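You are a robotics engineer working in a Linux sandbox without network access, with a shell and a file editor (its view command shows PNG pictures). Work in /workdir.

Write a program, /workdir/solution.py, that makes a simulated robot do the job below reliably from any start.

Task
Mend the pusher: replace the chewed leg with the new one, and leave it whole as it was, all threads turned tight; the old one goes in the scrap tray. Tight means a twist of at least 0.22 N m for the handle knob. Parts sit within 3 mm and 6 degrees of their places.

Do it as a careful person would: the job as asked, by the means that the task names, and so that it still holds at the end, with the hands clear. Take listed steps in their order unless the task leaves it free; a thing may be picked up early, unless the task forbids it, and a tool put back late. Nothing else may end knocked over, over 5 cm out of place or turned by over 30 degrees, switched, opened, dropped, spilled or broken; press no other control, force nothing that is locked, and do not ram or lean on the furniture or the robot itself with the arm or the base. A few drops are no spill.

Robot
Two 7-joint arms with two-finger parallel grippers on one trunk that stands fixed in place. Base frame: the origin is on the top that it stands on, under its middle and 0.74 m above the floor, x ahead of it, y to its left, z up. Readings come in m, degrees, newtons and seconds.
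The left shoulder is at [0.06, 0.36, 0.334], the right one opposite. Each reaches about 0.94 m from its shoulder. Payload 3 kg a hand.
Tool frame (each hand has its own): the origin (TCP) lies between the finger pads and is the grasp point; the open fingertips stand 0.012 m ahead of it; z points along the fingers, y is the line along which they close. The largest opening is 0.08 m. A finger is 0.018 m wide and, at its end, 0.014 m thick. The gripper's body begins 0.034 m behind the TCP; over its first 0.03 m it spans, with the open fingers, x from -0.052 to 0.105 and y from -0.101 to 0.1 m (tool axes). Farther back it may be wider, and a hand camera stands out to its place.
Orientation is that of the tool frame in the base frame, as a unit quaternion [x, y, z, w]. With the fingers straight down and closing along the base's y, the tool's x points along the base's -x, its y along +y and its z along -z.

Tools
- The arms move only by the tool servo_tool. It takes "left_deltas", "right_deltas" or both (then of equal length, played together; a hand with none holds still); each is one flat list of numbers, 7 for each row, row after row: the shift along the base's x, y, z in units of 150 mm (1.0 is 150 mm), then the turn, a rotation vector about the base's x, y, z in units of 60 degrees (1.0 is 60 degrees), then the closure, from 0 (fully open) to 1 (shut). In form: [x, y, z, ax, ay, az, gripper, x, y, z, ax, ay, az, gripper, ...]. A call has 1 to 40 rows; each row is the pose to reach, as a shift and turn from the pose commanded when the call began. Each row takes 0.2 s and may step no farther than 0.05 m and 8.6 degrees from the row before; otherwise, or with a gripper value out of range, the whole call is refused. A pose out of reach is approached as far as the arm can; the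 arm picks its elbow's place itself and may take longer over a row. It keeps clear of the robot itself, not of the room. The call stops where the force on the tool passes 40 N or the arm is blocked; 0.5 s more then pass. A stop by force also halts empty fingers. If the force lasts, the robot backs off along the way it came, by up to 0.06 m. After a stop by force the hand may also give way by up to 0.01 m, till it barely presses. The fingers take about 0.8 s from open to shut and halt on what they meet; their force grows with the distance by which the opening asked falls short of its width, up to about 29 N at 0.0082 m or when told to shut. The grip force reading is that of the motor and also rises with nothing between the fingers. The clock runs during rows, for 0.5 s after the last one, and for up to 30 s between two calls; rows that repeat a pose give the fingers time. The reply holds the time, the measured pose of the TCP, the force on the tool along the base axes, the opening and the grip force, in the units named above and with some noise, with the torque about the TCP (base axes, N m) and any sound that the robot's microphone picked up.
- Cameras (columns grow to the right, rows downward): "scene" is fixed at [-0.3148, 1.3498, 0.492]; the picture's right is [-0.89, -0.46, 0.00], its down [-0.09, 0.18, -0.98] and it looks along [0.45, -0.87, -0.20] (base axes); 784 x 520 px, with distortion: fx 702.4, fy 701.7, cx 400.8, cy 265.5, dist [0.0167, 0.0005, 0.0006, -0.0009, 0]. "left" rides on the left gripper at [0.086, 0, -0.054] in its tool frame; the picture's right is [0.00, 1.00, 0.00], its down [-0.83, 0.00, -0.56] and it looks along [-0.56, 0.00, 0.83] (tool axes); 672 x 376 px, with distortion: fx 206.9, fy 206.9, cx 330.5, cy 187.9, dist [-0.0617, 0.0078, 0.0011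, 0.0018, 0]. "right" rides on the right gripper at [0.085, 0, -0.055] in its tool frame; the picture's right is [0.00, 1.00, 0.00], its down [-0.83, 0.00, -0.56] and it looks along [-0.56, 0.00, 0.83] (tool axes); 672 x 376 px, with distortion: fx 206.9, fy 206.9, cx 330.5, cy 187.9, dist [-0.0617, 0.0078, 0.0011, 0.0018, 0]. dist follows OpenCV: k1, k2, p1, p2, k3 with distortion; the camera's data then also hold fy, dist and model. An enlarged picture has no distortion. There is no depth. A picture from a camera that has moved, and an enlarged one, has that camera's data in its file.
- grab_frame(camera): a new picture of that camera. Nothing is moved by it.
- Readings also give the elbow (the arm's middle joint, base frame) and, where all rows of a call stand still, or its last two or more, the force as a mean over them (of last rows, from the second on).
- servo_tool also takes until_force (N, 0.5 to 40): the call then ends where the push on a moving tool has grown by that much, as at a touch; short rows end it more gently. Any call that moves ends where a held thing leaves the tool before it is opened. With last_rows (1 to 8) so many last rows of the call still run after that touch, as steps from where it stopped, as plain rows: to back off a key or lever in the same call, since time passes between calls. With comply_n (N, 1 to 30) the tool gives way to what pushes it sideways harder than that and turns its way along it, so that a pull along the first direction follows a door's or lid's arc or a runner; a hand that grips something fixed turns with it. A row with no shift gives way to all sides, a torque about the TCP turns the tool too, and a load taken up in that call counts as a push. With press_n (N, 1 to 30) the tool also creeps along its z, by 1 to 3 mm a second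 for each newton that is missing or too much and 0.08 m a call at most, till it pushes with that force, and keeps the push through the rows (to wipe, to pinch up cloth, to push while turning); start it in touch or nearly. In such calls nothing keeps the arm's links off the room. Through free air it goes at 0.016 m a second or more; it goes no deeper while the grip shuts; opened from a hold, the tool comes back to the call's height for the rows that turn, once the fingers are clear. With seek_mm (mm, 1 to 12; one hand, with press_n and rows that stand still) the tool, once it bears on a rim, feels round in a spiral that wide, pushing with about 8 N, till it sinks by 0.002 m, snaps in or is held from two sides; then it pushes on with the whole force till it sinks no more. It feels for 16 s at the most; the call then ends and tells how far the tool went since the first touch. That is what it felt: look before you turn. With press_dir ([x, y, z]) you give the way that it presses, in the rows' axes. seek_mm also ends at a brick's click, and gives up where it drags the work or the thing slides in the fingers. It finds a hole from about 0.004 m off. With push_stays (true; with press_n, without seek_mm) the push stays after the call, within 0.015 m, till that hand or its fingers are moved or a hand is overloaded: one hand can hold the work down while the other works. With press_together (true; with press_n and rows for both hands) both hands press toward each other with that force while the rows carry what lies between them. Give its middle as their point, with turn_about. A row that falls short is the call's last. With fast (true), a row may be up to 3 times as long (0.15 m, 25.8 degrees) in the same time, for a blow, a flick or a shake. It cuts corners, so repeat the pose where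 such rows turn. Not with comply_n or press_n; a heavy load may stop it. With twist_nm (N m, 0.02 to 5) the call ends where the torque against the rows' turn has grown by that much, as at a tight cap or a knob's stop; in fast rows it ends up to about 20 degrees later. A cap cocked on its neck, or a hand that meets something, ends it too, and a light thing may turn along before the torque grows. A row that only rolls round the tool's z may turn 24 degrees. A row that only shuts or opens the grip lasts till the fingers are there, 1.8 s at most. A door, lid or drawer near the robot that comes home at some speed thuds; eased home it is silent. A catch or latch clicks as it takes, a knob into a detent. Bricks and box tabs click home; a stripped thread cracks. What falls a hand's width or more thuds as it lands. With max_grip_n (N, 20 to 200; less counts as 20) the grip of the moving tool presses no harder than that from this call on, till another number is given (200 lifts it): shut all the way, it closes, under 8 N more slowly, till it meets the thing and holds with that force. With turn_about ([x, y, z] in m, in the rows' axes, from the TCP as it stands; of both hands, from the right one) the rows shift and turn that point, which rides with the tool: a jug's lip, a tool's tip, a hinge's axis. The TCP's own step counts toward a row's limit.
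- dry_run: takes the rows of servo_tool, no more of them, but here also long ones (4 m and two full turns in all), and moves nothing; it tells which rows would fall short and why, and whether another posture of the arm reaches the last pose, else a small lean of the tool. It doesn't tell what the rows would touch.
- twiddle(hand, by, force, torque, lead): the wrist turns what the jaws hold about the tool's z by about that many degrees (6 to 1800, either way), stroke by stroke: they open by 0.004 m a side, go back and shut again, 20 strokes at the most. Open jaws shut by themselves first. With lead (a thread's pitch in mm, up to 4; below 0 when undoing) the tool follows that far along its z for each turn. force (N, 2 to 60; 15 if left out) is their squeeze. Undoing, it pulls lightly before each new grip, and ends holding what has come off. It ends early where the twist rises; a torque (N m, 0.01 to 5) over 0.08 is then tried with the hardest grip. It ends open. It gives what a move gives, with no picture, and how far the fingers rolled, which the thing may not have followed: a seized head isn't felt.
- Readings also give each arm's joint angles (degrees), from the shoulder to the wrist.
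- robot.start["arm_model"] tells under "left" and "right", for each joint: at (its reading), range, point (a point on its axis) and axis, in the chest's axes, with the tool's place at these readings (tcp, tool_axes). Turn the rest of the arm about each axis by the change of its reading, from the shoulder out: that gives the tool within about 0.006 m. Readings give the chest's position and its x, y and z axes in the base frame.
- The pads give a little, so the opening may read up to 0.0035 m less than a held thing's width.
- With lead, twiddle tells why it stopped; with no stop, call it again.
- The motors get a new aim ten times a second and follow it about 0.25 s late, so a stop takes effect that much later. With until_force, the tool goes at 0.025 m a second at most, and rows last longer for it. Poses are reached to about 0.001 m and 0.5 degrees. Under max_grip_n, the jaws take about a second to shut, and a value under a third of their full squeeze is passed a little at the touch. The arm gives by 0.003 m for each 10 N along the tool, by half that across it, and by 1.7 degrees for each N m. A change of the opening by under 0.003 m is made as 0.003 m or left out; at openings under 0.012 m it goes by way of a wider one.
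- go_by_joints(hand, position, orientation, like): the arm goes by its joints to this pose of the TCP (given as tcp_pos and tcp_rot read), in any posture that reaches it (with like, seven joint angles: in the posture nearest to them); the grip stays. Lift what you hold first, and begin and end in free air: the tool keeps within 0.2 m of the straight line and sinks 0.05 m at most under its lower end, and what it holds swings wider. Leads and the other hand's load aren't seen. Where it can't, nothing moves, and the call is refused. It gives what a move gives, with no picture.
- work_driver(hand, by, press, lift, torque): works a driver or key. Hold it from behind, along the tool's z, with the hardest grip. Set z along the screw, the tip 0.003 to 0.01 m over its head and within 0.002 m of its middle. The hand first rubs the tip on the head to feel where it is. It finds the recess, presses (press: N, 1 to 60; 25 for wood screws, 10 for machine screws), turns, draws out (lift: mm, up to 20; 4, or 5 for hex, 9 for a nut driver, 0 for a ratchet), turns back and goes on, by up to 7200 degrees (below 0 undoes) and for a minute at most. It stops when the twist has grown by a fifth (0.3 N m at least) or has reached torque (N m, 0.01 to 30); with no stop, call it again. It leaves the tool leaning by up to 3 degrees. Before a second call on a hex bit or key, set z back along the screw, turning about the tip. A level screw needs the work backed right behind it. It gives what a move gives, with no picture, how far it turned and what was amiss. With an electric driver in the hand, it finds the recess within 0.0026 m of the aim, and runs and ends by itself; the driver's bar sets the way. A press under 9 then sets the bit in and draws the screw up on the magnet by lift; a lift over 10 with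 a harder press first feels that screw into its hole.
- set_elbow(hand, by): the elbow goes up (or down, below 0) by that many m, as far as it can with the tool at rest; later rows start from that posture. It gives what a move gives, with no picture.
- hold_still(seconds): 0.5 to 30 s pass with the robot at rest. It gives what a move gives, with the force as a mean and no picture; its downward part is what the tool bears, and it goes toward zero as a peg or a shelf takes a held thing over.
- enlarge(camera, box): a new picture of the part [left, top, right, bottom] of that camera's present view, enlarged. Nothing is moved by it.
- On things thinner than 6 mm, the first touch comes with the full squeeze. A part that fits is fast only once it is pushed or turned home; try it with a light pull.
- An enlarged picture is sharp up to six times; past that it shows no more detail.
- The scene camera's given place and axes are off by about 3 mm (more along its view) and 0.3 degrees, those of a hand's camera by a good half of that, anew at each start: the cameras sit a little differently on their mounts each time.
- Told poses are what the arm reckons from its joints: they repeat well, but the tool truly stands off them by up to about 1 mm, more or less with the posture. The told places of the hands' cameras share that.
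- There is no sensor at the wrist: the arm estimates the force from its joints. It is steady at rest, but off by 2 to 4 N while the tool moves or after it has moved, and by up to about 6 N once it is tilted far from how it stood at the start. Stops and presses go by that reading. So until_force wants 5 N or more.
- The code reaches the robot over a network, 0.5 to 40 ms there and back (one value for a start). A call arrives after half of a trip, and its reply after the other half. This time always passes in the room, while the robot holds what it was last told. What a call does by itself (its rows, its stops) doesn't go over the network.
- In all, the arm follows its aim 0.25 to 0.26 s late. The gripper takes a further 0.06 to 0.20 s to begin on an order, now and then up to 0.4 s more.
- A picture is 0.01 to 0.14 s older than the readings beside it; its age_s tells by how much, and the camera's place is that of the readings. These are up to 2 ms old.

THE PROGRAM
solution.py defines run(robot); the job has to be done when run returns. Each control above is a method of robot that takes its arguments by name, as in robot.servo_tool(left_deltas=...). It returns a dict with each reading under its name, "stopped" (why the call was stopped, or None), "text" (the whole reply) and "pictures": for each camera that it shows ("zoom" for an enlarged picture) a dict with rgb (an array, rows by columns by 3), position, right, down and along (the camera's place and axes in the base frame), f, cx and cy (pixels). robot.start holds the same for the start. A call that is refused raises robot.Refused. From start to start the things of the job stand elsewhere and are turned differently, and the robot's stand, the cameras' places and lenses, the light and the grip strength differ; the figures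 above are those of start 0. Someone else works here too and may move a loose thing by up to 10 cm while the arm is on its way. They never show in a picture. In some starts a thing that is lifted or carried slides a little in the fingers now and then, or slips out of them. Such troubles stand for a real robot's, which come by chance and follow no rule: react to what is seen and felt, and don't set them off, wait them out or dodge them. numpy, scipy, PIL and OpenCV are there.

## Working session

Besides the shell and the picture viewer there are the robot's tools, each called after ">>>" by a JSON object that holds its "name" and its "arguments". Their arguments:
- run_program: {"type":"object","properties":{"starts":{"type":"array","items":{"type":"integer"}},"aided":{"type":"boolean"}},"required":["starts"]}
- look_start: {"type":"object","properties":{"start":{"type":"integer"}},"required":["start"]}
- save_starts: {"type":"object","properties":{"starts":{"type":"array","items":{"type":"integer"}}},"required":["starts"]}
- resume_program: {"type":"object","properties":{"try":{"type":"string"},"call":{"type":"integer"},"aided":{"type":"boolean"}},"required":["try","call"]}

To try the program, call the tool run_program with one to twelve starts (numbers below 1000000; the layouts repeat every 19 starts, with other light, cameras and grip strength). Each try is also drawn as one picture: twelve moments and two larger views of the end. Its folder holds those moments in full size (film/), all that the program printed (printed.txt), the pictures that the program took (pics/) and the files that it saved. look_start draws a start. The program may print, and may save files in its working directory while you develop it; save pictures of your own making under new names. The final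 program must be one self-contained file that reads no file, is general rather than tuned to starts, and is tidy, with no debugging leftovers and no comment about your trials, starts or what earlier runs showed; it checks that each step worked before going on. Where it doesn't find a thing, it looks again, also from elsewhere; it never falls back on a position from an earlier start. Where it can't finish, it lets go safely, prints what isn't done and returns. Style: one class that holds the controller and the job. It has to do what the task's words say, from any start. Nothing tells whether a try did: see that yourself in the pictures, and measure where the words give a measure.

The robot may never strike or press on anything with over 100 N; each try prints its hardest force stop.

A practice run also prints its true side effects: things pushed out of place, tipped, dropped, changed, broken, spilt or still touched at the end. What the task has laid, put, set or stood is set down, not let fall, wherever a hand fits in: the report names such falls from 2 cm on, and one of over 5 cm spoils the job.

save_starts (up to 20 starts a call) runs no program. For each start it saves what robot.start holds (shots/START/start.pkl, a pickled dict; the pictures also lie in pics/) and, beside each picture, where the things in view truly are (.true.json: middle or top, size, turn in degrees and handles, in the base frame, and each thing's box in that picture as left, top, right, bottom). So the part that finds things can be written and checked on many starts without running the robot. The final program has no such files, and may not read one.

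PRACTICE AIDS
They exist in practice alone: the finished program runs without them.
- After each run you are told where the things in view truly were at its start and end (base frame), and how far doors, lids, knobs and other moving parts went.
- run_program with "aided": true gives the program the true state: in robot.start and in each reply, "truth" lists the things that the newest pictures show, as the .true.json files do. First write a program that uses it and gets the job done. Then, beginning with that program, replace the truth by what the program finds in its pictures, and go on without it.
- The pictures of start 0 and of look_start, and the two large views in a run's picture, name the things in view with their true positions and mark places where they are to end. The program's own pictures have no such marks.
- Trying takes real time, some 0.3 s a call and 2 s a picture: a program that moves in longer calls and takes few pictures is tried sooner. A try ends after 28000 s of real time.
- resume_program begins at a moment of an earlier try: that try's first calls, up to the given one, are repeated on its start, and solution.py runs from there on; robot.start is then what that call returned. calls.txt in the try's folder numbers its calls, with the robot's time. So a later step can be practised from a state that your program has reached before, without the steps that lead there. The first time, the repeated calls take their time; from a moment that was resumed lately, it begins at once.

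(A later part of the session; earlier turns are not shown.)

```bash
cd /workdir && sed -n 860,1320p src/c_job.py
```

```text
        if name not in KNOBS:
            return seat @ np.linalg.inv(self.local[name])
        level = frame(yaw=heading(self.aim[self.hand])) @ DOWN
        return frame(*seat[:3, 3] - carry(level, self.local[name][:3, 3])) @ level

    def bring(self, name, aims, onto=None):
        """Take a thing for one of the goals that aims() gives, if need be by way of the table."""
        for _ in range(3):
            if not self.held():
                plan = self.choose(name, *aims(), onto) or self.choose(name, *self.relay_spots(name))
                if not plan:
                    raise RuntimeError(f"no hand reaches the {name}")
                self.pick(name, plan.grip)
            plan = self.choose(name, *aims(), onto)
            if plan:
                return plan.goal
            self.unload(aims()[0])
        raise RuntimeError(f"there is no way to bring the {name} to its place")

    def relay_spots(self, name, rest=np.eye(4)):
        """Free places that both hands reach."""
        poses, cost = self.free_spots(name, rest)
        for hand in HANDS:
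            reach = np.linalg.norm(poses[:, :2, 3] - self.base[hand], axis=1)
            cost += np.interp(reach, (0.28, 0.36, 0.62, 0.75), (3, 0, 0, 3))
        return poses, cost

    def unload(self, ends=None):
        """Put the load down as near upright as may be, where it is easy to take on to one of ends."""
        name, rest = self.held(), np.eye(4)
        if name in self.lost:
            rest = righted(self.local[name])[1] if name in KNOBS else DOWN @ self.local[name]
            rest = grounded(SHAPES[name], np.linalg.inv(upright(rest)) @ rest)
        goals, costs = self.turned(name, *self.relay_spots(name, rest))
        heights = widened(self.heights(), 0.015)
        if tilt(rest) > 45:
            grips = sorted(fallen_grips(name, rest), key=lambda grip: grip[2])[:4]
            costs += np.min([cost + self.effort(hand, goals @ tool, heights)
                             for tool, _, cost in grips for hand in HANDS], axis=0)
        elif ends is not None:
            grips = [grip_on(name, yaw, GRIPS[name].offsets[0]) for yaw in (0, 180)]
            for hand in HANDS:
                costs += np.min([self.effort(hand, goals @ grip, heights)
                                 + self.strain(hand, ends @ grip).min() for grip in grips], axis=0).clip(0, 8)
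        plan = self.choose(name, goals @ rest, costs)
        if not plan:
            raise RuntimeError(f"there is no room for the {name}")
        self.set_down(name, plan.goal)

    def turned(self, name, poses, costs):
        """Goals for a knob in every turn, since any will do; other goals as they are."""
        if name not in KNOBS:
            return poses, costs
        turns = np.arange(-180, 180, 30)[:, None]
        return (frame(*poses[:, :3, 3].T, heading(self.pose(name)) + turns).reshape(-1, 4, 4),
                (costs + 0.002 * abs(turns)).ravel())

    # ---- Retrieving

    def retrieve(self, name):
        """Find a lost thing again and, unless it is in its place, stand it on a free spot."""
        for turn in range(7):
            self.hunt(name)
            if name in ("sole", "tray") or self.settled(name, 10 if turn else 0.1):
                self.lost.remove(name)
                return
            width = self.take_fallen(name)
            if not width:
                self.drag(name)
                continue
            along, camera = np.linalg.inv(self.taken)[0, [3, 0]]
            if (name not in KNOBS and abs(roll_of(-self.taken[2])) > TOPPLED and along * camera > 0.08
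                    and abs(self.width - width) < 0.008):
                self.hand_over(name)
            self.unload()
        raise RuntimeError(f"the {name} can't be stood up")

    def settled(self, name, crowd):
        """Whether a part is on its seat, scrapped, or standing with no more than this crowding."""
        pose = self.pose(name)
        if self.seated(name, pose):
            seat = self.pose("sole") @ SEATS[name]
            if name in KNOBS:
                rise = (pose - seat)[2, 3]
                if rise < 0.006 or self.unwound[name] <= FREE:
                    self.unwound[name] = np.clip(360 * rise / PITCH - 300, 0, THREAD)
                seat = frame(*seat[:2, 3], pose[2, 3], heading(pose))
            self.put(name, "sole", seat)
        elif name == "old leg" and self.in_tray(name):
            self.put(name, "tray", pose)
        elif (tilt(pose) < (15 if name in KNOBS else 5) and pose[2, 3] < 0.004
              and crowding(self.heights([name]), upright(pose)[None], self.footprint(name))[0] < crowd):
            self.put(name, None, upright(pose))
        else:
            return False
        return True

    def in_tray(self, name):
        points = carry(np.linalg.inv(self.pose("tray")) @ self.pose(name), spots_on(SHAPES[name]))
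        return (abs(points) < (0.135, 0.0425, 0.055)).all()

    def takes(self, name, heights):
        """The ways to take a part as it lies: cost, tool pose, width and the hand's underside."""
        for tool, width, cost in fallen_grips(name, self.pose(name)):
            points = hand_points(width + 0.014)
            lift = heights_under(np.minimum(heights, 0.004), tool[None], points).max() + 0.002
            yield cost, raised(tool, max(lift, 0)), width, points

    def take_fallen(self, name):
        """Pick a part up as it lies; gives its expected width there, or None if there is no room."""
        heights = self.heights([name])
        choice = self.approach([(cost, crowding(heights, tool[None], points)[0], [tool], width)
                                for cost, tool, width, points in self.takes(name, heights)])
        if not choice:
            return None
        (tool,), width = choice
        self.opening[self.hand] = width + 0.014
        self.close_in(name, tool, 0.05)
        self.move(raised(tool, 0.012), 0.004)
        if self.reading("finger_gap") < 0.006:
            raise RuntimeError(f"the fingers missed the {name}")
        self.take(name, np.linalg.inv(tool) @ self.pose(name))
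        clear = tool if name in KNOBS else raised(levelled(tool), 0.12 * abs(tool[2, 0]))
        self.move(raised(clear, GRIPS[name].entry + 0.015), 0.008)
        return width

    def approach(self, options):
        """Of (cost, crowding, tool poses, detail), go above the easiest that a hand can pass.

        With each setback the choice is left more to chance, so that a bad one is not repeated.
        """
        ranked = []
        for (cost, crowd, poses, detail), hand in product(options, HANDS):
            strain = self.strain(hand, np.array(poses)).max()
            if max(crowd, strain) < 10:
                cost += self.chance.uniform(0, 1.5 * len(self.setbacks) - 1)
                ranked.append((cost + crowd + strain + self.reluctance(hand), hand, poses, detail))
        for _, hand, poses, detail in sorted(ranked, key=lambda option: option[0])[:12]:
            self.use(hand)
            hover = raised(poses[0], 0.2 - poses[0][2, 3])
            if self.reachable(self.route(self.aim[hand], hover)[::-2][::-1] + poses):
                self.travel(hover)
                self.untwist()
                return poses, detail
        return None

    def ways_out(self, name, heights):
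        """The best few shifts along the table after which a part can be taken, with their costs."""
        pose, angles = self.pose(name), np.radians(np.arange(0, 360, 15))
        steps = np.multiply.outer(np.arange(0.015, 0.151, 0.015), [np.cos(angles), np.sin(angles)])
        ways = frame(steps[:, 0], steps[:, 1]).reshape(-1, 4, 4)
        ground = np.maximum(heights, np.float32(0.02) * ~self.bare)
        hits = (heights_under(ground, ways @ pose, spots_on(SHAPES[name])) > 0.003).mean(axis=1)
        costs = 20 * np.linalg.norm(ways[:, :2, 3], axis=1)
        costs += 300 * hits.reshape(len(steps), -1).cumsum(axis=0).ravel()
        costs += np.min([cost + crowding(heights, ways @ tool, points) + self.strain(hand, ways @ tool)
                         for cost, tool, _, points in self.takes(name, heights) for hand in HANDS], axis=0)
        return [(costs[i], ways[i]) for i in np.argsort(costs)[:20]]

    def drag(self, name):
        """Draw a part out into the open, with the shut fingertips pressed onto it."""
        pose, heights, span = self.pose(name), self.heights([name]), np.arange(-0.05, 0.051, CELL)
        xs, ys = carry(pose, spots_on(SHAPES[name])).mean(axis=0)[:2, None] + span
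        relief = top_view([(SHAPES[name], pose)], xs, ys)[0]
        i, j = np.unravel_index(np.argmax(relief - 0.4 * np.hypot(span[:, None], span)), relief.shape)
        touches, options = frame(xs[i], ys[j], relief[i, j] + 0.012, np.arange(0, 360, 15)) @ DOWN, []
        for cost, way in self.ways_out(name, heights):
            crowds = np.max([crowding(heights, frame(*share * way[:2, 3]) @ touches, hand_points(0))
                             for share in np.linspace(0, 1, 5)], axis=0)
            options += [(cost, crowd, [touch, way @ touch], way) for crowd, touch in zip(crowds, touches)]
        choice = self.approach(options)
        if not choice:
            raise RuntimeError(f"no hand reaches the {name}")
        (touch, _), way = choice
        self.opening[self.hand] = 0
        self.move(raised(touch, 0.03))
        if self.move(raised(touch, -0.016), 0.003, until_force=6):
            self.move(way @ self.aim[self.hand], 0.004, press_n=6)
            self.put(name, None, way @ pose)
        self.rise(0.2)

    def hand_over(self, name):
        """Pass a fallen bar to the other hand, which takes it by its top or else by its side."""
        giver, point = self.hand, np.linalg.inv(self.taken)[:3, 3]
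        roll, end = roll_of(-self.taken[2]), np.sign(point[0])
        next_roll = 90 * np.sign(roll) * (abs(roll) > 135)
        grip = frame(*point) @ rolled(-roll) @ frame(yaw=90 - 90 * end) @ DOWN
        place, width = grip_across(name, next_roll, -GRIPS[name].offsets[0] * end)
        other_grip = place @ frame(yaw=90 + 90 * end) @ DOWN
        bar = min((frame(0.41, 0, 0.33, yaw) @ rolled((roll + next_roll) / 2) for yaw in (0, 180)),
                  key=lambda bar: SIDE[giver] * (bar @ grip)[1, 2])
        self.travel(levelled(bar @ grip))
        self.untwist()
        self.move(bar @ grip)
        self.hand = OTHER[giver]
        try:
            self.opening[self.hand] = 0.07
            self.travel(bar @ other_grip @ frame(z=-0.15))
            self.move(bar @ other_grip @ frame(z=-0.04))
            if not self.move(bar @ other_grip, 0.005, until_force=9):
                self.set_jaws(0)
                if abs(self.reading("finger_gap") - width) < 0.005:
                    self.take(name, np.linalg.inv(other_grip))
                    self.hand = giver
        finally:
            self.set_jaws(0.07)
            self.move(self.aim[self.hand] @ frame(z=-0.15))
            self.use(self.holder[name])
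        self.move(levelled(self.aim[self.hand]))

    # ---- Knobs

    def knob_plans(self, knob, soles, heights):
        """For each hand and facing: its cost of working on a knob, at each pose of the sole."""
        outward = soles @ SEATS[knob] @ frame(z=TURNING_HEIGHT, yaw=180 * (knob == KNOBS[0]))
        return {(hand, facing): 0.5 * (facing == 180) + np.max(
            [self.effort(hand, outward @ frame(yaw=facing + yaw) @ DOWN, heights)
             for yaw in np.linspace(-SWING, SWING, 7)], axis=0) for hand in HANDS for facing in (0, 180)}

    def over_knob(self, knob, turn):
        """The tool pose for turning a knob, so many degrees from the camera pointing outward."""
        z = SEATS[knob][2, 3] + TURNING_HEIGHT + PITCH * np.clip(self.unwound[knob], 0, THREAD) / 360
        return frame(*self.axis, z, heading(self.pose("sole")) + 180 * (knob == KNOBS[0]) + turn) @ DOWN

    def stud(self, knob):
        return (self.pose("sole") @ SEATS[knob])[:2, 3]

    def see_knob(self, knob, leeway):
        """Look at a knob on the pusher; where its height belies the count of turns, trust that."""
        seen = 360 * self.check_seated(knob)[2] / PITCH
        if np.linalg.norm(self.stud(knob) - self.axis) > leeway:
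            raise RuntimeError("the pusher has shifted")
        if abs(seen - min(self.unwound[knob], THREAD)) > 900:
            self.unwound[knob] = np.clip(seen, 0, THREAD)

    def reach_knob(self, knob):
        """Bring the open fingers of a hand down round a knob; gives the hand's facing."""
        self.axis = self.stud(knob)
        plans = self.knob_plans(knob, self.pose("sole")[None], self.heights(self.group("sole")))
        for hand, facing in sorted(plans, key=lambda key: plans[key][0] + self.reluctance(key[0])):
            self.use(hand)
            hover = raised(self.over_knob(knob, facing), 0.06)
            swing = [self.over_knob(knob, facing + yaw) for yaw in (0, SWING, 0, -SWING)]
            if self.reachable(self.route(self.aim[hand], hover)[::-3][::-1] + swing):
                break
        else:
            raise RuntimeError(f"no hand reaches the {knob}")
        self.opening[hand] = 0.08
        self.travel(hover)
        self.untwist()
        self.see_knob(knob, 0.015)
        self.axis = self.stud(knob)
        self.opening[hand] = GRIPS[knob].opening
        self.move(raised(self.over_knob(knob, facing), 0.025))
        if self.move(self.over_knob(knob, facing), 0.005, until_force=9):
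            raise RuntimeError(f"the fingers landed on the {knob}")
        return facing

    def stroke(self, knob, facing, sense):
        """Take hold of a knob and turn it as far as the hand can. True if it resisted hard."""
        # A lobe has to point straight at one of the pads, or the grip would squeeze the knob out.
        lobe = heading(self.pose(knob)) + 90 - heading(self.over_knob(knob, facing - SWING * sense))
        skip = max(0, (sense * lobe + 6) % 36 - 6)
        aim, start = self.aim[self.hand], self.over_knob(knob, facing - (SWING - skip) * sense)
        level = frame(*start[:3, 3], heading(aim)) @ DOWN
        rows = self.straight(aim, level) + helix(level, wrap(heading(start) - heading(aim)), 22, 0)
        self.servo(rows + rows[-1:], [GRIPS[knob].opening] * len(rows) + [0])
        self.check_gap(knob)
        if self.unwound[knob] > FREE:  # it only lies on its stud, and a turn would drag the pusher
            return False
        if self.unwound[knob] < (200 if sense < 0 else 100):
            turned, resisted = self.firm_turn(knob, sense)
        else:
            turned, resisted = 2 * SWING - skip, False
            self.servo(helix(start, turned * sense, 22, PITCH))
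        self.unwound[knob] += turned * sense
        self.local[knob] = self.local[knob] @ frame(z=PITCH * turned * sense / 360, yaw=turned * sense)
        return resisted

    def let_go(self, knob):
        if not self.opening[self.hand]:
            self.set_jaws(GRIPS[knob].opening)
        self.see_knob(knob, 0.007)

    def firm_turn(self, knob, sense):
        """Turn the held knob by one lobe while pressing the pusher onto the table to hold it.

        The press slants toward the pusher's middle, so that the far end grips the table too.
        """
        start, inward = self.aim[self.hand], self.pose("sole")[:2, 3] - self.stud(knob)
        press = {"press_n": float(min(18, 0.56 * self.reading("grip_force"))),
                 "press_dir": [*(0.27 * inward / np.linalg.norm(inward)).tolist(), -0.96]}
        self.servo([start] * 6, **press)
        aim, stop = self.aim[self.hand], {"twist_nm": TIGHT} if sense < 0 else {}
        stopped = self.servo(helix(aim, 72 * sense, 4, 0), **press, **stop)
        end = self.tool(self.hand)
        # The press leaves the arm's aim some way below the tool, so this lift may come out short.
        with suppress(RuntimeError):
            self.servo([end, raised(end, 0.008)], [GRIPS[knob].opening] * 2)
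        self.aim[self.hand] = self.tool(self.hand)
        if start[2, 3] - end[2, 3] > 0.005:
            raise RuntimeError(f"the {knob} slid between the pads")
        return abs(wrap(heading(end) - heading(aim))), stopped

    def unscrew(self, knob):
        facing = self.reach_knob(knob)
        for _ in range(36):
            self.stroke(knob, facing, 1)
            if self.unwound[knob] > FREE:
                self.take(knob, np.linalg.inv(frame(z=TURNING_HEIGHT) @ DOWN))
                self.move(raised(self.aim[self.hand], GRIPS[knob].entry), 0.005)
                self.see_in_hand(knob, self.look())
                return
            self.let_go(knob)
        raise RuntimeError(f"the {knob} does not come off")

    def tighten(self, knob):
        """Screw a knob down until it has three times resisted hard and is seen to turn no farther."""
        facing, stalls = self.reach_knob(knob), 0
        for _ in range(40):
            before = heading(self.local[knob])
            stalls = stalls + 1 if self.stroke(knob, facing, -1) else 0
            self.let_go(knob)
            gain = abs((heading(self.local[knob]) - before + 36) % 72 - 36)
            if stalls > 4 or stalls > 2 and gain < 7:
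                self.move(raised(self.aim[self.hand], 0.06))
                if self.unwound[knob] > 300:
                    raise RuntimeError(f"the {knob} has jammed above its seat")
                return
        raise RuntimeError(f"the {knob} does not come tight")

    # ---- The job

    def sites(self):
        """Places for the pusher near its own, with the cost of the knob work at each."""
        here = self.pose("sole")
        steps = np.arange(-0.16, 0.161, 0.02)
        moves = np.array([(x, y, yaw) for x in steps for y in steps for yaw in range(-90, 91, 15)])
        poses = frame(*(here[:2, 3] + moves[:, :2]).T, 0, heading(here) + moves[:, 2])
        heights = self.heights(self.group("sole"))
        work = sum(np.min(list(self.knob_plans(knob, poses, heights).values()), axis=0) for knob in KNOBS)
        room = crowding(np.maximum(heights, np.float32(0.02) * ~self.bare), poses, self.footprint("sole"))
        return poses, work + room + 8 * np.linalg.norm(moves * [1, 1, 0.0015], axis=1)

    def make_room(self):
        """Move the pusher if a knob stands where no hand can work on it with ease."""
        here, heights = self.pose("sole"), self.heights(self.group("sole"))
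        if self.held() or any(min(self.knob_plans(knob, here[None], heights).values())[0] > 4
                              for knob in KNOBS):
            self.home = self.home or [here]
            self.set_down("sole", self.bring("sole", self.sites))

    def put_back(self):
        if self.home:
            self.set_down("sole", self.bring("sole", lambda: (np.array(self.home), np.zeros(1))))

    def take_off(self, name):
        """Take a part off the pusher and stand it on the table."""
        if name in KNOBS and self.holder[name] == "sole":
            self.unscrew(name)
        if self.holder[name]:
            self.set_down(name, self.bring(name, lambda: self.turned(name, *self.free_spots(name))))

    def scrap(self, name):
        def aims():
            steps = np.array([(x, y) for x in (0, -0.012, 0.012) for y in (0, -0.01, 0.01)])
            return (np.array([self.pose("tray") @ frame(x, y, 0.004, yaw) @ frame(y=-0.005)
                              for yaw in (0, 180) for x, y in steps]),
                    np.tile(60 * np.linalg.norm(steps, axis=1), 2))
        if self.holder[name] != "tray":
            self.set_down(name, self.bring(name, aims, "tray"), "tray")
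            pose, support = self.best_fit([self.look()], name, [self.pose(name)], STANDING, (8, 4, 2, 2))
            self.put(name, "tray", pose)
            if support < LIKELY or not self.in_tray(name):
                self.lost.add(name)
                raise RuntimeError(f"the {name} is not seen in the tray")

    def assemble(self, name):
        def aims():
            flips = (0, 180) if name in BARS else (0,)
            poses = np.array([self.pose("sole") @ SEATS[name] @ frame(yaw=yaw) for yaw in flips])
            return self.turned(name, poses, np.array(flips) / 45)
        if name in KNOBS and self.holder[name] == "sole" and self.unwound[name] > FREE:
            self.unscrew(name)
        if self.holder[name] != "sole":
            self.insert(name, self.bring(name, aims, "sole"))
            seat = self.pose("sole") @ SEATS[name]
            if name in KNOBS:
                self.unwound[name] = THREAD
                seat = raised(seat, PITCH * THREAD / 360)
            self.release(name, "sole", seat)
        if name in KNOBS:
            self.tighten(name)
        elif np.linalg.norm(self.check_seated(name)[:3]) > 0.0028:
            self.lost.add(name)
            raise RuntimeError(f"the {name} is not right down in its seat")

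    def attempt(self, task, step, *arguments):
        """Do a step; after a setback, set things right and try it afresh."""
        self.setbacks = []
        while len(self.setbacks) < 8:
            try:
                if self.setbacks:
                    self.recover()
                step(*arguments)
                return True
            except (RuntimeError, self.robot.Refused) as setback:
                print(f"Trying to {task}: {setback}")
                self.setbacks.append(self.hand)
        return False

    def back_off(self):
        """Get the hand up into free air, and the arm back into its natural posture."""
        with suppress(RuntimeError):
            if not self.held() and not self.opening[self.hand]:
                self.set_jaws(min(self.reading("finger_gap") + 0.016, 0.08))
        with suppress(RuntimeError):
            self.rise(0.2)
        self.untwist()
        with suppress(RuntimeError):
            self.move(levelled(self.aim[self.hand]))

    def recover(self):
        self.back_off()
        if OTHER[self.hand] in self.holder.values():
            self.use(OTHER[self.hand])
        if self.held() and (self.lost or len(self.setbacks) > 1):
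            self.unload()
        for name in [name for name in SHAPES if name in self.lost]:
            self.retrieve(name)

    def withdraw(self):
        """Set down what is still held and take the hands clear."""
        self.back_off()
        if self.held():
            self.lost.add(self.held())
            self.unload()
        self.use(self.hand)
        self.park()

    def mend(self):
        steps = [("find the things", self.survey),
                 *((f"set the {hand} camera true", self.calibrate, hand) for hand in HANDS),
                 ("make room round the pusher", self.make_room),
                 *((f"take the {name} off", self.take_off, name) for name in (*KNOBS, *BARS[::-1])),
                 ("put the old leg in the scrap tray", self.scrap, "old leg"),
                 *((f"fit the {name}", self.assemble, name)
                   for name in ("new leg", *BARS, *KNOBS[::-1])),
                 ("put the pusher back in its place", self.put_back)]
        while steps and self.attempt(*steps[0]):
            steps.pop(0)
        self.lost.clear()
        self.attempt("take the hands clear", self.withdraw)
        print("Not done: " + ", ".join(step[0] for step in steps) if steps else "The pusher is mended.")


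def run(robot):
    PusherMender(robot).mend()
```

```bash
cd /workdir && cat t24.py && cat tmp/e16.py && cat src/dev.py && python t24.py 042_start47 431 | tail -20
```

```text
# t24.py RUN call: why no drag
exec(open('t13.py').read().split("O={")[0])
r=sys.argv[1]; s=[s for s in pickle.load(open('runs/%s/log.pkl'%r,'rb')) if 'located' in s and s['call']<=int(sys.argv[2])][-1]
n,p,ok=s['located']; m=mender(r); P=s['poses']; m.nm=n; m.width=0; m.lost={n}; m.holder=dict.fromkeys(P); m.local=dict(P); m.local[n]=p; sim(m); m.setbacks=['left']
for o,h in s['holder'].items():
    if h=='sole' and o!=n: m.put(o,'sole',P[o])
def ap(options):
    R=sorted([(c+cr+m.strain(h,np.array(P)).max(),c,cr,m.strain(h,np.array(P)).max(),h[0],heading(P[0]),*(1000*(P[-1]-P[0])[:2,3]@m.pose('sole')[:2,:2])) for c,cr,P,d in options for h in HANDS])
    for x in R[:5]: print('%.1f cost %.1f crowd %.1f strain %.1f %s yaw %.0f way %.0f %.0f'%x)
m.approach=ap
m.take_fallen(n)
try: m.drag(n)
except RuntimeError: pass
cv2.imwrite('tmp/s.png',draw(m,[]))

class Exp(Dev):
    """drops of legs (always) and of knobs right over their studs"""
    plan=None; rng=None; done=()
    def take(s,name,local):
        super().take(name,local); s.plan=None
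        if s.rng is None: s.rng=np.random.default_rng(int(abs(s.pose('sole')[0,3])*1e6))
        key=(name,s.task[:3])
        if key not in s.done and name!='sole':
            s.done+=(key,)
            if name in LEGS: s.plan=[int(s.rng.choice([1,1,1,2])),s.rng.random(),0.03*s.rng.random()]
            elif name in KNOBS and s.rng.random()<0.3: s.plan=[0,1,0] if s.task[:3]=='tak' else [1,1,0]
    def attempt(s,task,*a): s.task=task; return super().attempt(task,*a)
    def servo(s,poses,openings=None,**o):
        if s.plan and s.held() and not o and len(poses)>1:
            s.plan[0]-=1
            if s.plan[0]<0:
                name=s.held(); k=len(poses)-1 if len(poses)<8 and poses[-1][2,3]>poses[0][2,3] else min(int(s.plan[1]**1.5*len(poses)),len(poses)-1); up=s.plan[2]; s.plan=None
                P=poses[:k+1]; nx=[p for p in poses[k+1:k+3] if p[2,3]>P[-1][2,3]-0.001]; P=P+nx+[(P+nx)[-1]]*2
                P=[raised(p,up*min(1,(i+1)/4)) for i,p in enumerate(P)]
                w=s.width; s.width=0
                Dev.servo(s,P,[0]*k+[w+0.008]*(len(P)-k)); s.width=w
                s.log('DROP',name,'z %.0f'%((P[k]@s.local[name])[2,3]*1000))
                return Dev.servo(s,P[-1:],[0])
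        return Dev.servo(s,poses,openings,**o)
MENDER=Exp


# ======== development harness (not part of the final program) ========
import pickle, traceback, time, functools
np.set_printoptions(precision=4, suppress=True, linewidth=200)
TN={"sole":"pusher sole","good leg":"leg","new leg":"leg","old leg":"chewed leg","riser":"riser","handle":"pusher handle","first knob":"handle knob","second knob":"handle knob","tray":"scrap tray"}
TC={"sole":(0,0,0.0385),"good leg":(0,0.005,0.0215),"new leg":(0,0.005,0.0215),"old leg":(0,0.005,0.0215),"riser":(0,0,0.013),"handle":(0,0,0.038),"first knob":(0,0,0.0125),"second knob":(0,0,0.0125),"tray":(0,0,0.015)}
STOP=False
class Spy:
    def __init__(s,robot,log): s._r=robot; s._log=log; s.n=0; s.start=robot.start; s.Refused=robot.Refused; s.truth=None; s.pic=None
    def __getattr__(s,name):
        f=getattr(s._r,name)
        def g(**k):
            s.n+=1
            try: r=f(**k)
            except s._r.Refused as e: s._log('REFUSED',name,e); raise
            if name=='dry_run':
                if 'fall short' in r['text']: s._log('dry:',r['text'][r['text'].find('(row'):][:150])
            elif name in('grab_frame','enlarge'): s.truth=r.get('truth'); s.pic=r['pictures']
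            elif r.get('stopped'):
                h='left' if 'left_deltas' in k else 'right'
                s._log('stop:',r['stopped'][:70],np.array(r[h+'_tcp_pos']),'F',r[h+'_contact_force'],'Tz',r[h+'_ft_torque'][2])
            return r
        return g
class Dev(PusherMender):
    def __init__(s,robot):
        s.out=open('log.txt','w'); s.mv=open('moves.txt','w'); s.depth=0; s.shots=[]
        super().__init__(Spy(robot,s.log))
    def log(s,*a): print('%d %.0fs'%(s.robot.n,s.state['time_s']),' '*s.depth,*a,file=s.out,flush=True)
    def err(s,name,pose):
        T=[t for t in (s.robot.truth or []) if t['name']==TN[name]]
        if not T: return ''
        c=carry(pose,np.array(TC[name])); t=min(T,key=lambda t:np.linalg.norm(t['centre']-c))
        e=(c-t['centre'])@pose[:3,:3]*1000; m=72 if name in KNOBS else 180
        return 'err %.1f %.1f %.1f %.1f tilt %s'%(*e,(heading(pose)-t['yaw']+m/2)%m-m/2,t.get('tilt'))
    def look(s):
        v=super().look(); p=dict(s.robot.pic[s.hand]); p['rgb']=cv2.imencode('.png',np.ascontiguousarray(p['rgb']))[1]
        p.update(call=s.robot.n,hand=s.hand,tool=s.tool(s.hand),gap=s.reading('finger_gap'),mount=s.mount[s.hand],truth=s.robot.truth,poses={n:s.pose(n) for n in s.holder},holder=dict(s.holder),fits=[])
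        s.shots.append(p); return v
    def best_fit(s,views,name,guesses,slack,reaches):
        pose,sup=super().best_fit(views,name,guesses,slack,reaches); o=offset(s.pose(name),pose)
        if slack is FALLEN: return pose,sup
        s.log('fit %s/%s n%d sup %.2f d %.1f %.1f %.1f | %.1f %.1f %.1f'%(name,s.holder[name],len(guesses),sup,*o[:3]*1000,*np.degrees(o[3:])),s.err(name,pose))
        s.shots[-1]['fits'].append((name,pose,sup,slack,s.pose(name),{n:s.pose(n) for n in s.holder},s.group(name)))
        return pose,sup
    def servo(s,poses,openings=None,**o):
        a=s.aim[s.hand]; t0=s.state['time_s']
        try: return super().servo(poses,openings,**o)
        finally:
            t=s.tool(s.hand); e=offset(poses[-1],t); g=poses[-1]
            print('%d %.0fs %s n%d %.1fs'%(s.robot.n,s.state['time_s'],s.hand[0],len(poses),s.state['time_s']-t0),'to',g[:3,3],'%.1f'%heading(g),'err',np.round(e[:3]*1000,1),np.round(np.degrees(e[3:]),1),'gap',s.reading('finger_gap'),'F',s.reading('contact_force'),'Tz',s.reading('ft_torque')[2],'q',np.round(s.reading('joint angles')).astype(int),o,s.state['stopped'] or '',file=s.mv,flush=True)
            if np.linalg.norm(e[:3])>0.004 and not o: print(s.state['text'][:600],file=s.mv,flush=True)
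    def stroke(s,knob,facing,sense):
        u=s.unwound[knob]; r=super().stroke(knob,facing,sense)
        p=s.shots[-1]; f=p['fits'][-1]; o=offset(f[5]['sole']@SEATS[knob],f[1])
        s.log('< stroke %s u %.0f rise %.1f (%.1f) yaw %.1f turned %.0f %s gap %s'%(knob,u,o[2]*1000,u/288,np.degrees(o[5])%72,s.unwound[knob]-u,r,s.reading('finger_gap')))
        return r
    def locate(s,views,name,radius):
        ok=super().locate(views,name,radius); p=s.pose(name); s.shots[-1]['located']=(name,p,ok)
        s.log('located',name,ok,'at',np.round(1000*carry(np.linalg.inv(s.pose('sole'))@p,np.array(TC[name]))),'yaw %.0f tilt %.0f'%(wrap(heading(p)-heading(s.pose('sole'))),tilt(p)),s.err(name,p)); return ok
    def recover(s):
        if STOP: raise ValueError('stop at first setback')
        super().recover()
    def save(s,tag):
        pickle.dump({k:getattr(s,k) for k in ('aim','opening','mount','parked','hand','holder','local','bare','clutter','unwound','taken','width','lost','home')},open('state_%d.pkl'%s.robot.n,'wb'))
def traced(name,args=True,res=False,q=False):
    f=getattr(Dev,name)
    @functools.wraps(f)
    def g(s,*a,**k):
        txt=' '.join(x for x in a if isinstance(x,str))
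        if args: s.log('>',name,txt,s.hand[0])
        s.depth+=1
        try: r=f(s,*a,**k)
        except RuntimeError as e:
            if s.depth==1: s.log('SETBACK',e)
            raise
        finally: s.depth-=1
        if res: s.log('<',name,txt,('%s cost %.1f goal %s %.0f'%(s.hand,r.cost,r.goal[:2,3].round(3),heading(r.goal)) if hasattr(r,'cost') else np.round(np.array(r,float),4) if r is not None else None),*(['gap',s.reading('finger_gap'),s.reading('grip_force'),'z',s.tool(s.hand)[2,3],'q',np.round(s.reading('joint angles')).astype(int)] if q else []))
        return r
    setattr(Dev,name,g)
for n in ('survey','calibrate','unscrew','tighten','take_off','hunt','scrap','assemble','make_room','put_back','retrieve','drag','hand_over','take_fallen','overview','peek','unload','recover','insert','pick','set_down'): traced(n)
for n in ('choose','scars','settled','locate','reach_knob'): traced(n,False,True)
for n in ('lower','firm_turn','close_in'): traced(n,False,True,True)
MENDER=Dev
def run(robot):
    m=MENDER(robot); t=time.process_time()
    try: m.mend()
    except Exception: m.log(traceback.format_exc()); print('FAILED',traceback.format_exc()[-300:])
    m.log('end cpu %.0f'%(time.process_time()-t)); m.save('end')
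    pickle.dump(m.shots,open('log.pkl','wb'))
16.8 cost 0.0 crowd 16.5 strain 0.2 l yaw 178 way 0 0
17.2 cost 0.4 crowd 16.5 strain 0.2 l yaw 178 way 0 0
17.2 cost 0.0 crowd 17.0 strain 0.2 l yaw -2 way 0 0
17.3 cost 0.0 crowd 17.0 strain 0.3 r yaw -2 way 0 0
17.6 cost 0.4 crowd 17.0 strain 0.2 l yaw -2 way 0 0
15.0 cost 2.0 crowd 12.4 strain 0.6 l yaw -30 way -62 -42
15.1 cost 2.0 crowd 12.6 strain 0.6 l yaw -45 way -62 -42
15.1 cost 2.0 crowd 12.4 strain 0.7 l yaw -30 way -49 -57
15.3 cost 2.0 crowd 12.6 strain 0.7 l yaw -45 way -49 -57
15.3 cost 2.0 crowd 12.8 strain 0.6 l yaw 180 way -62 -42
```

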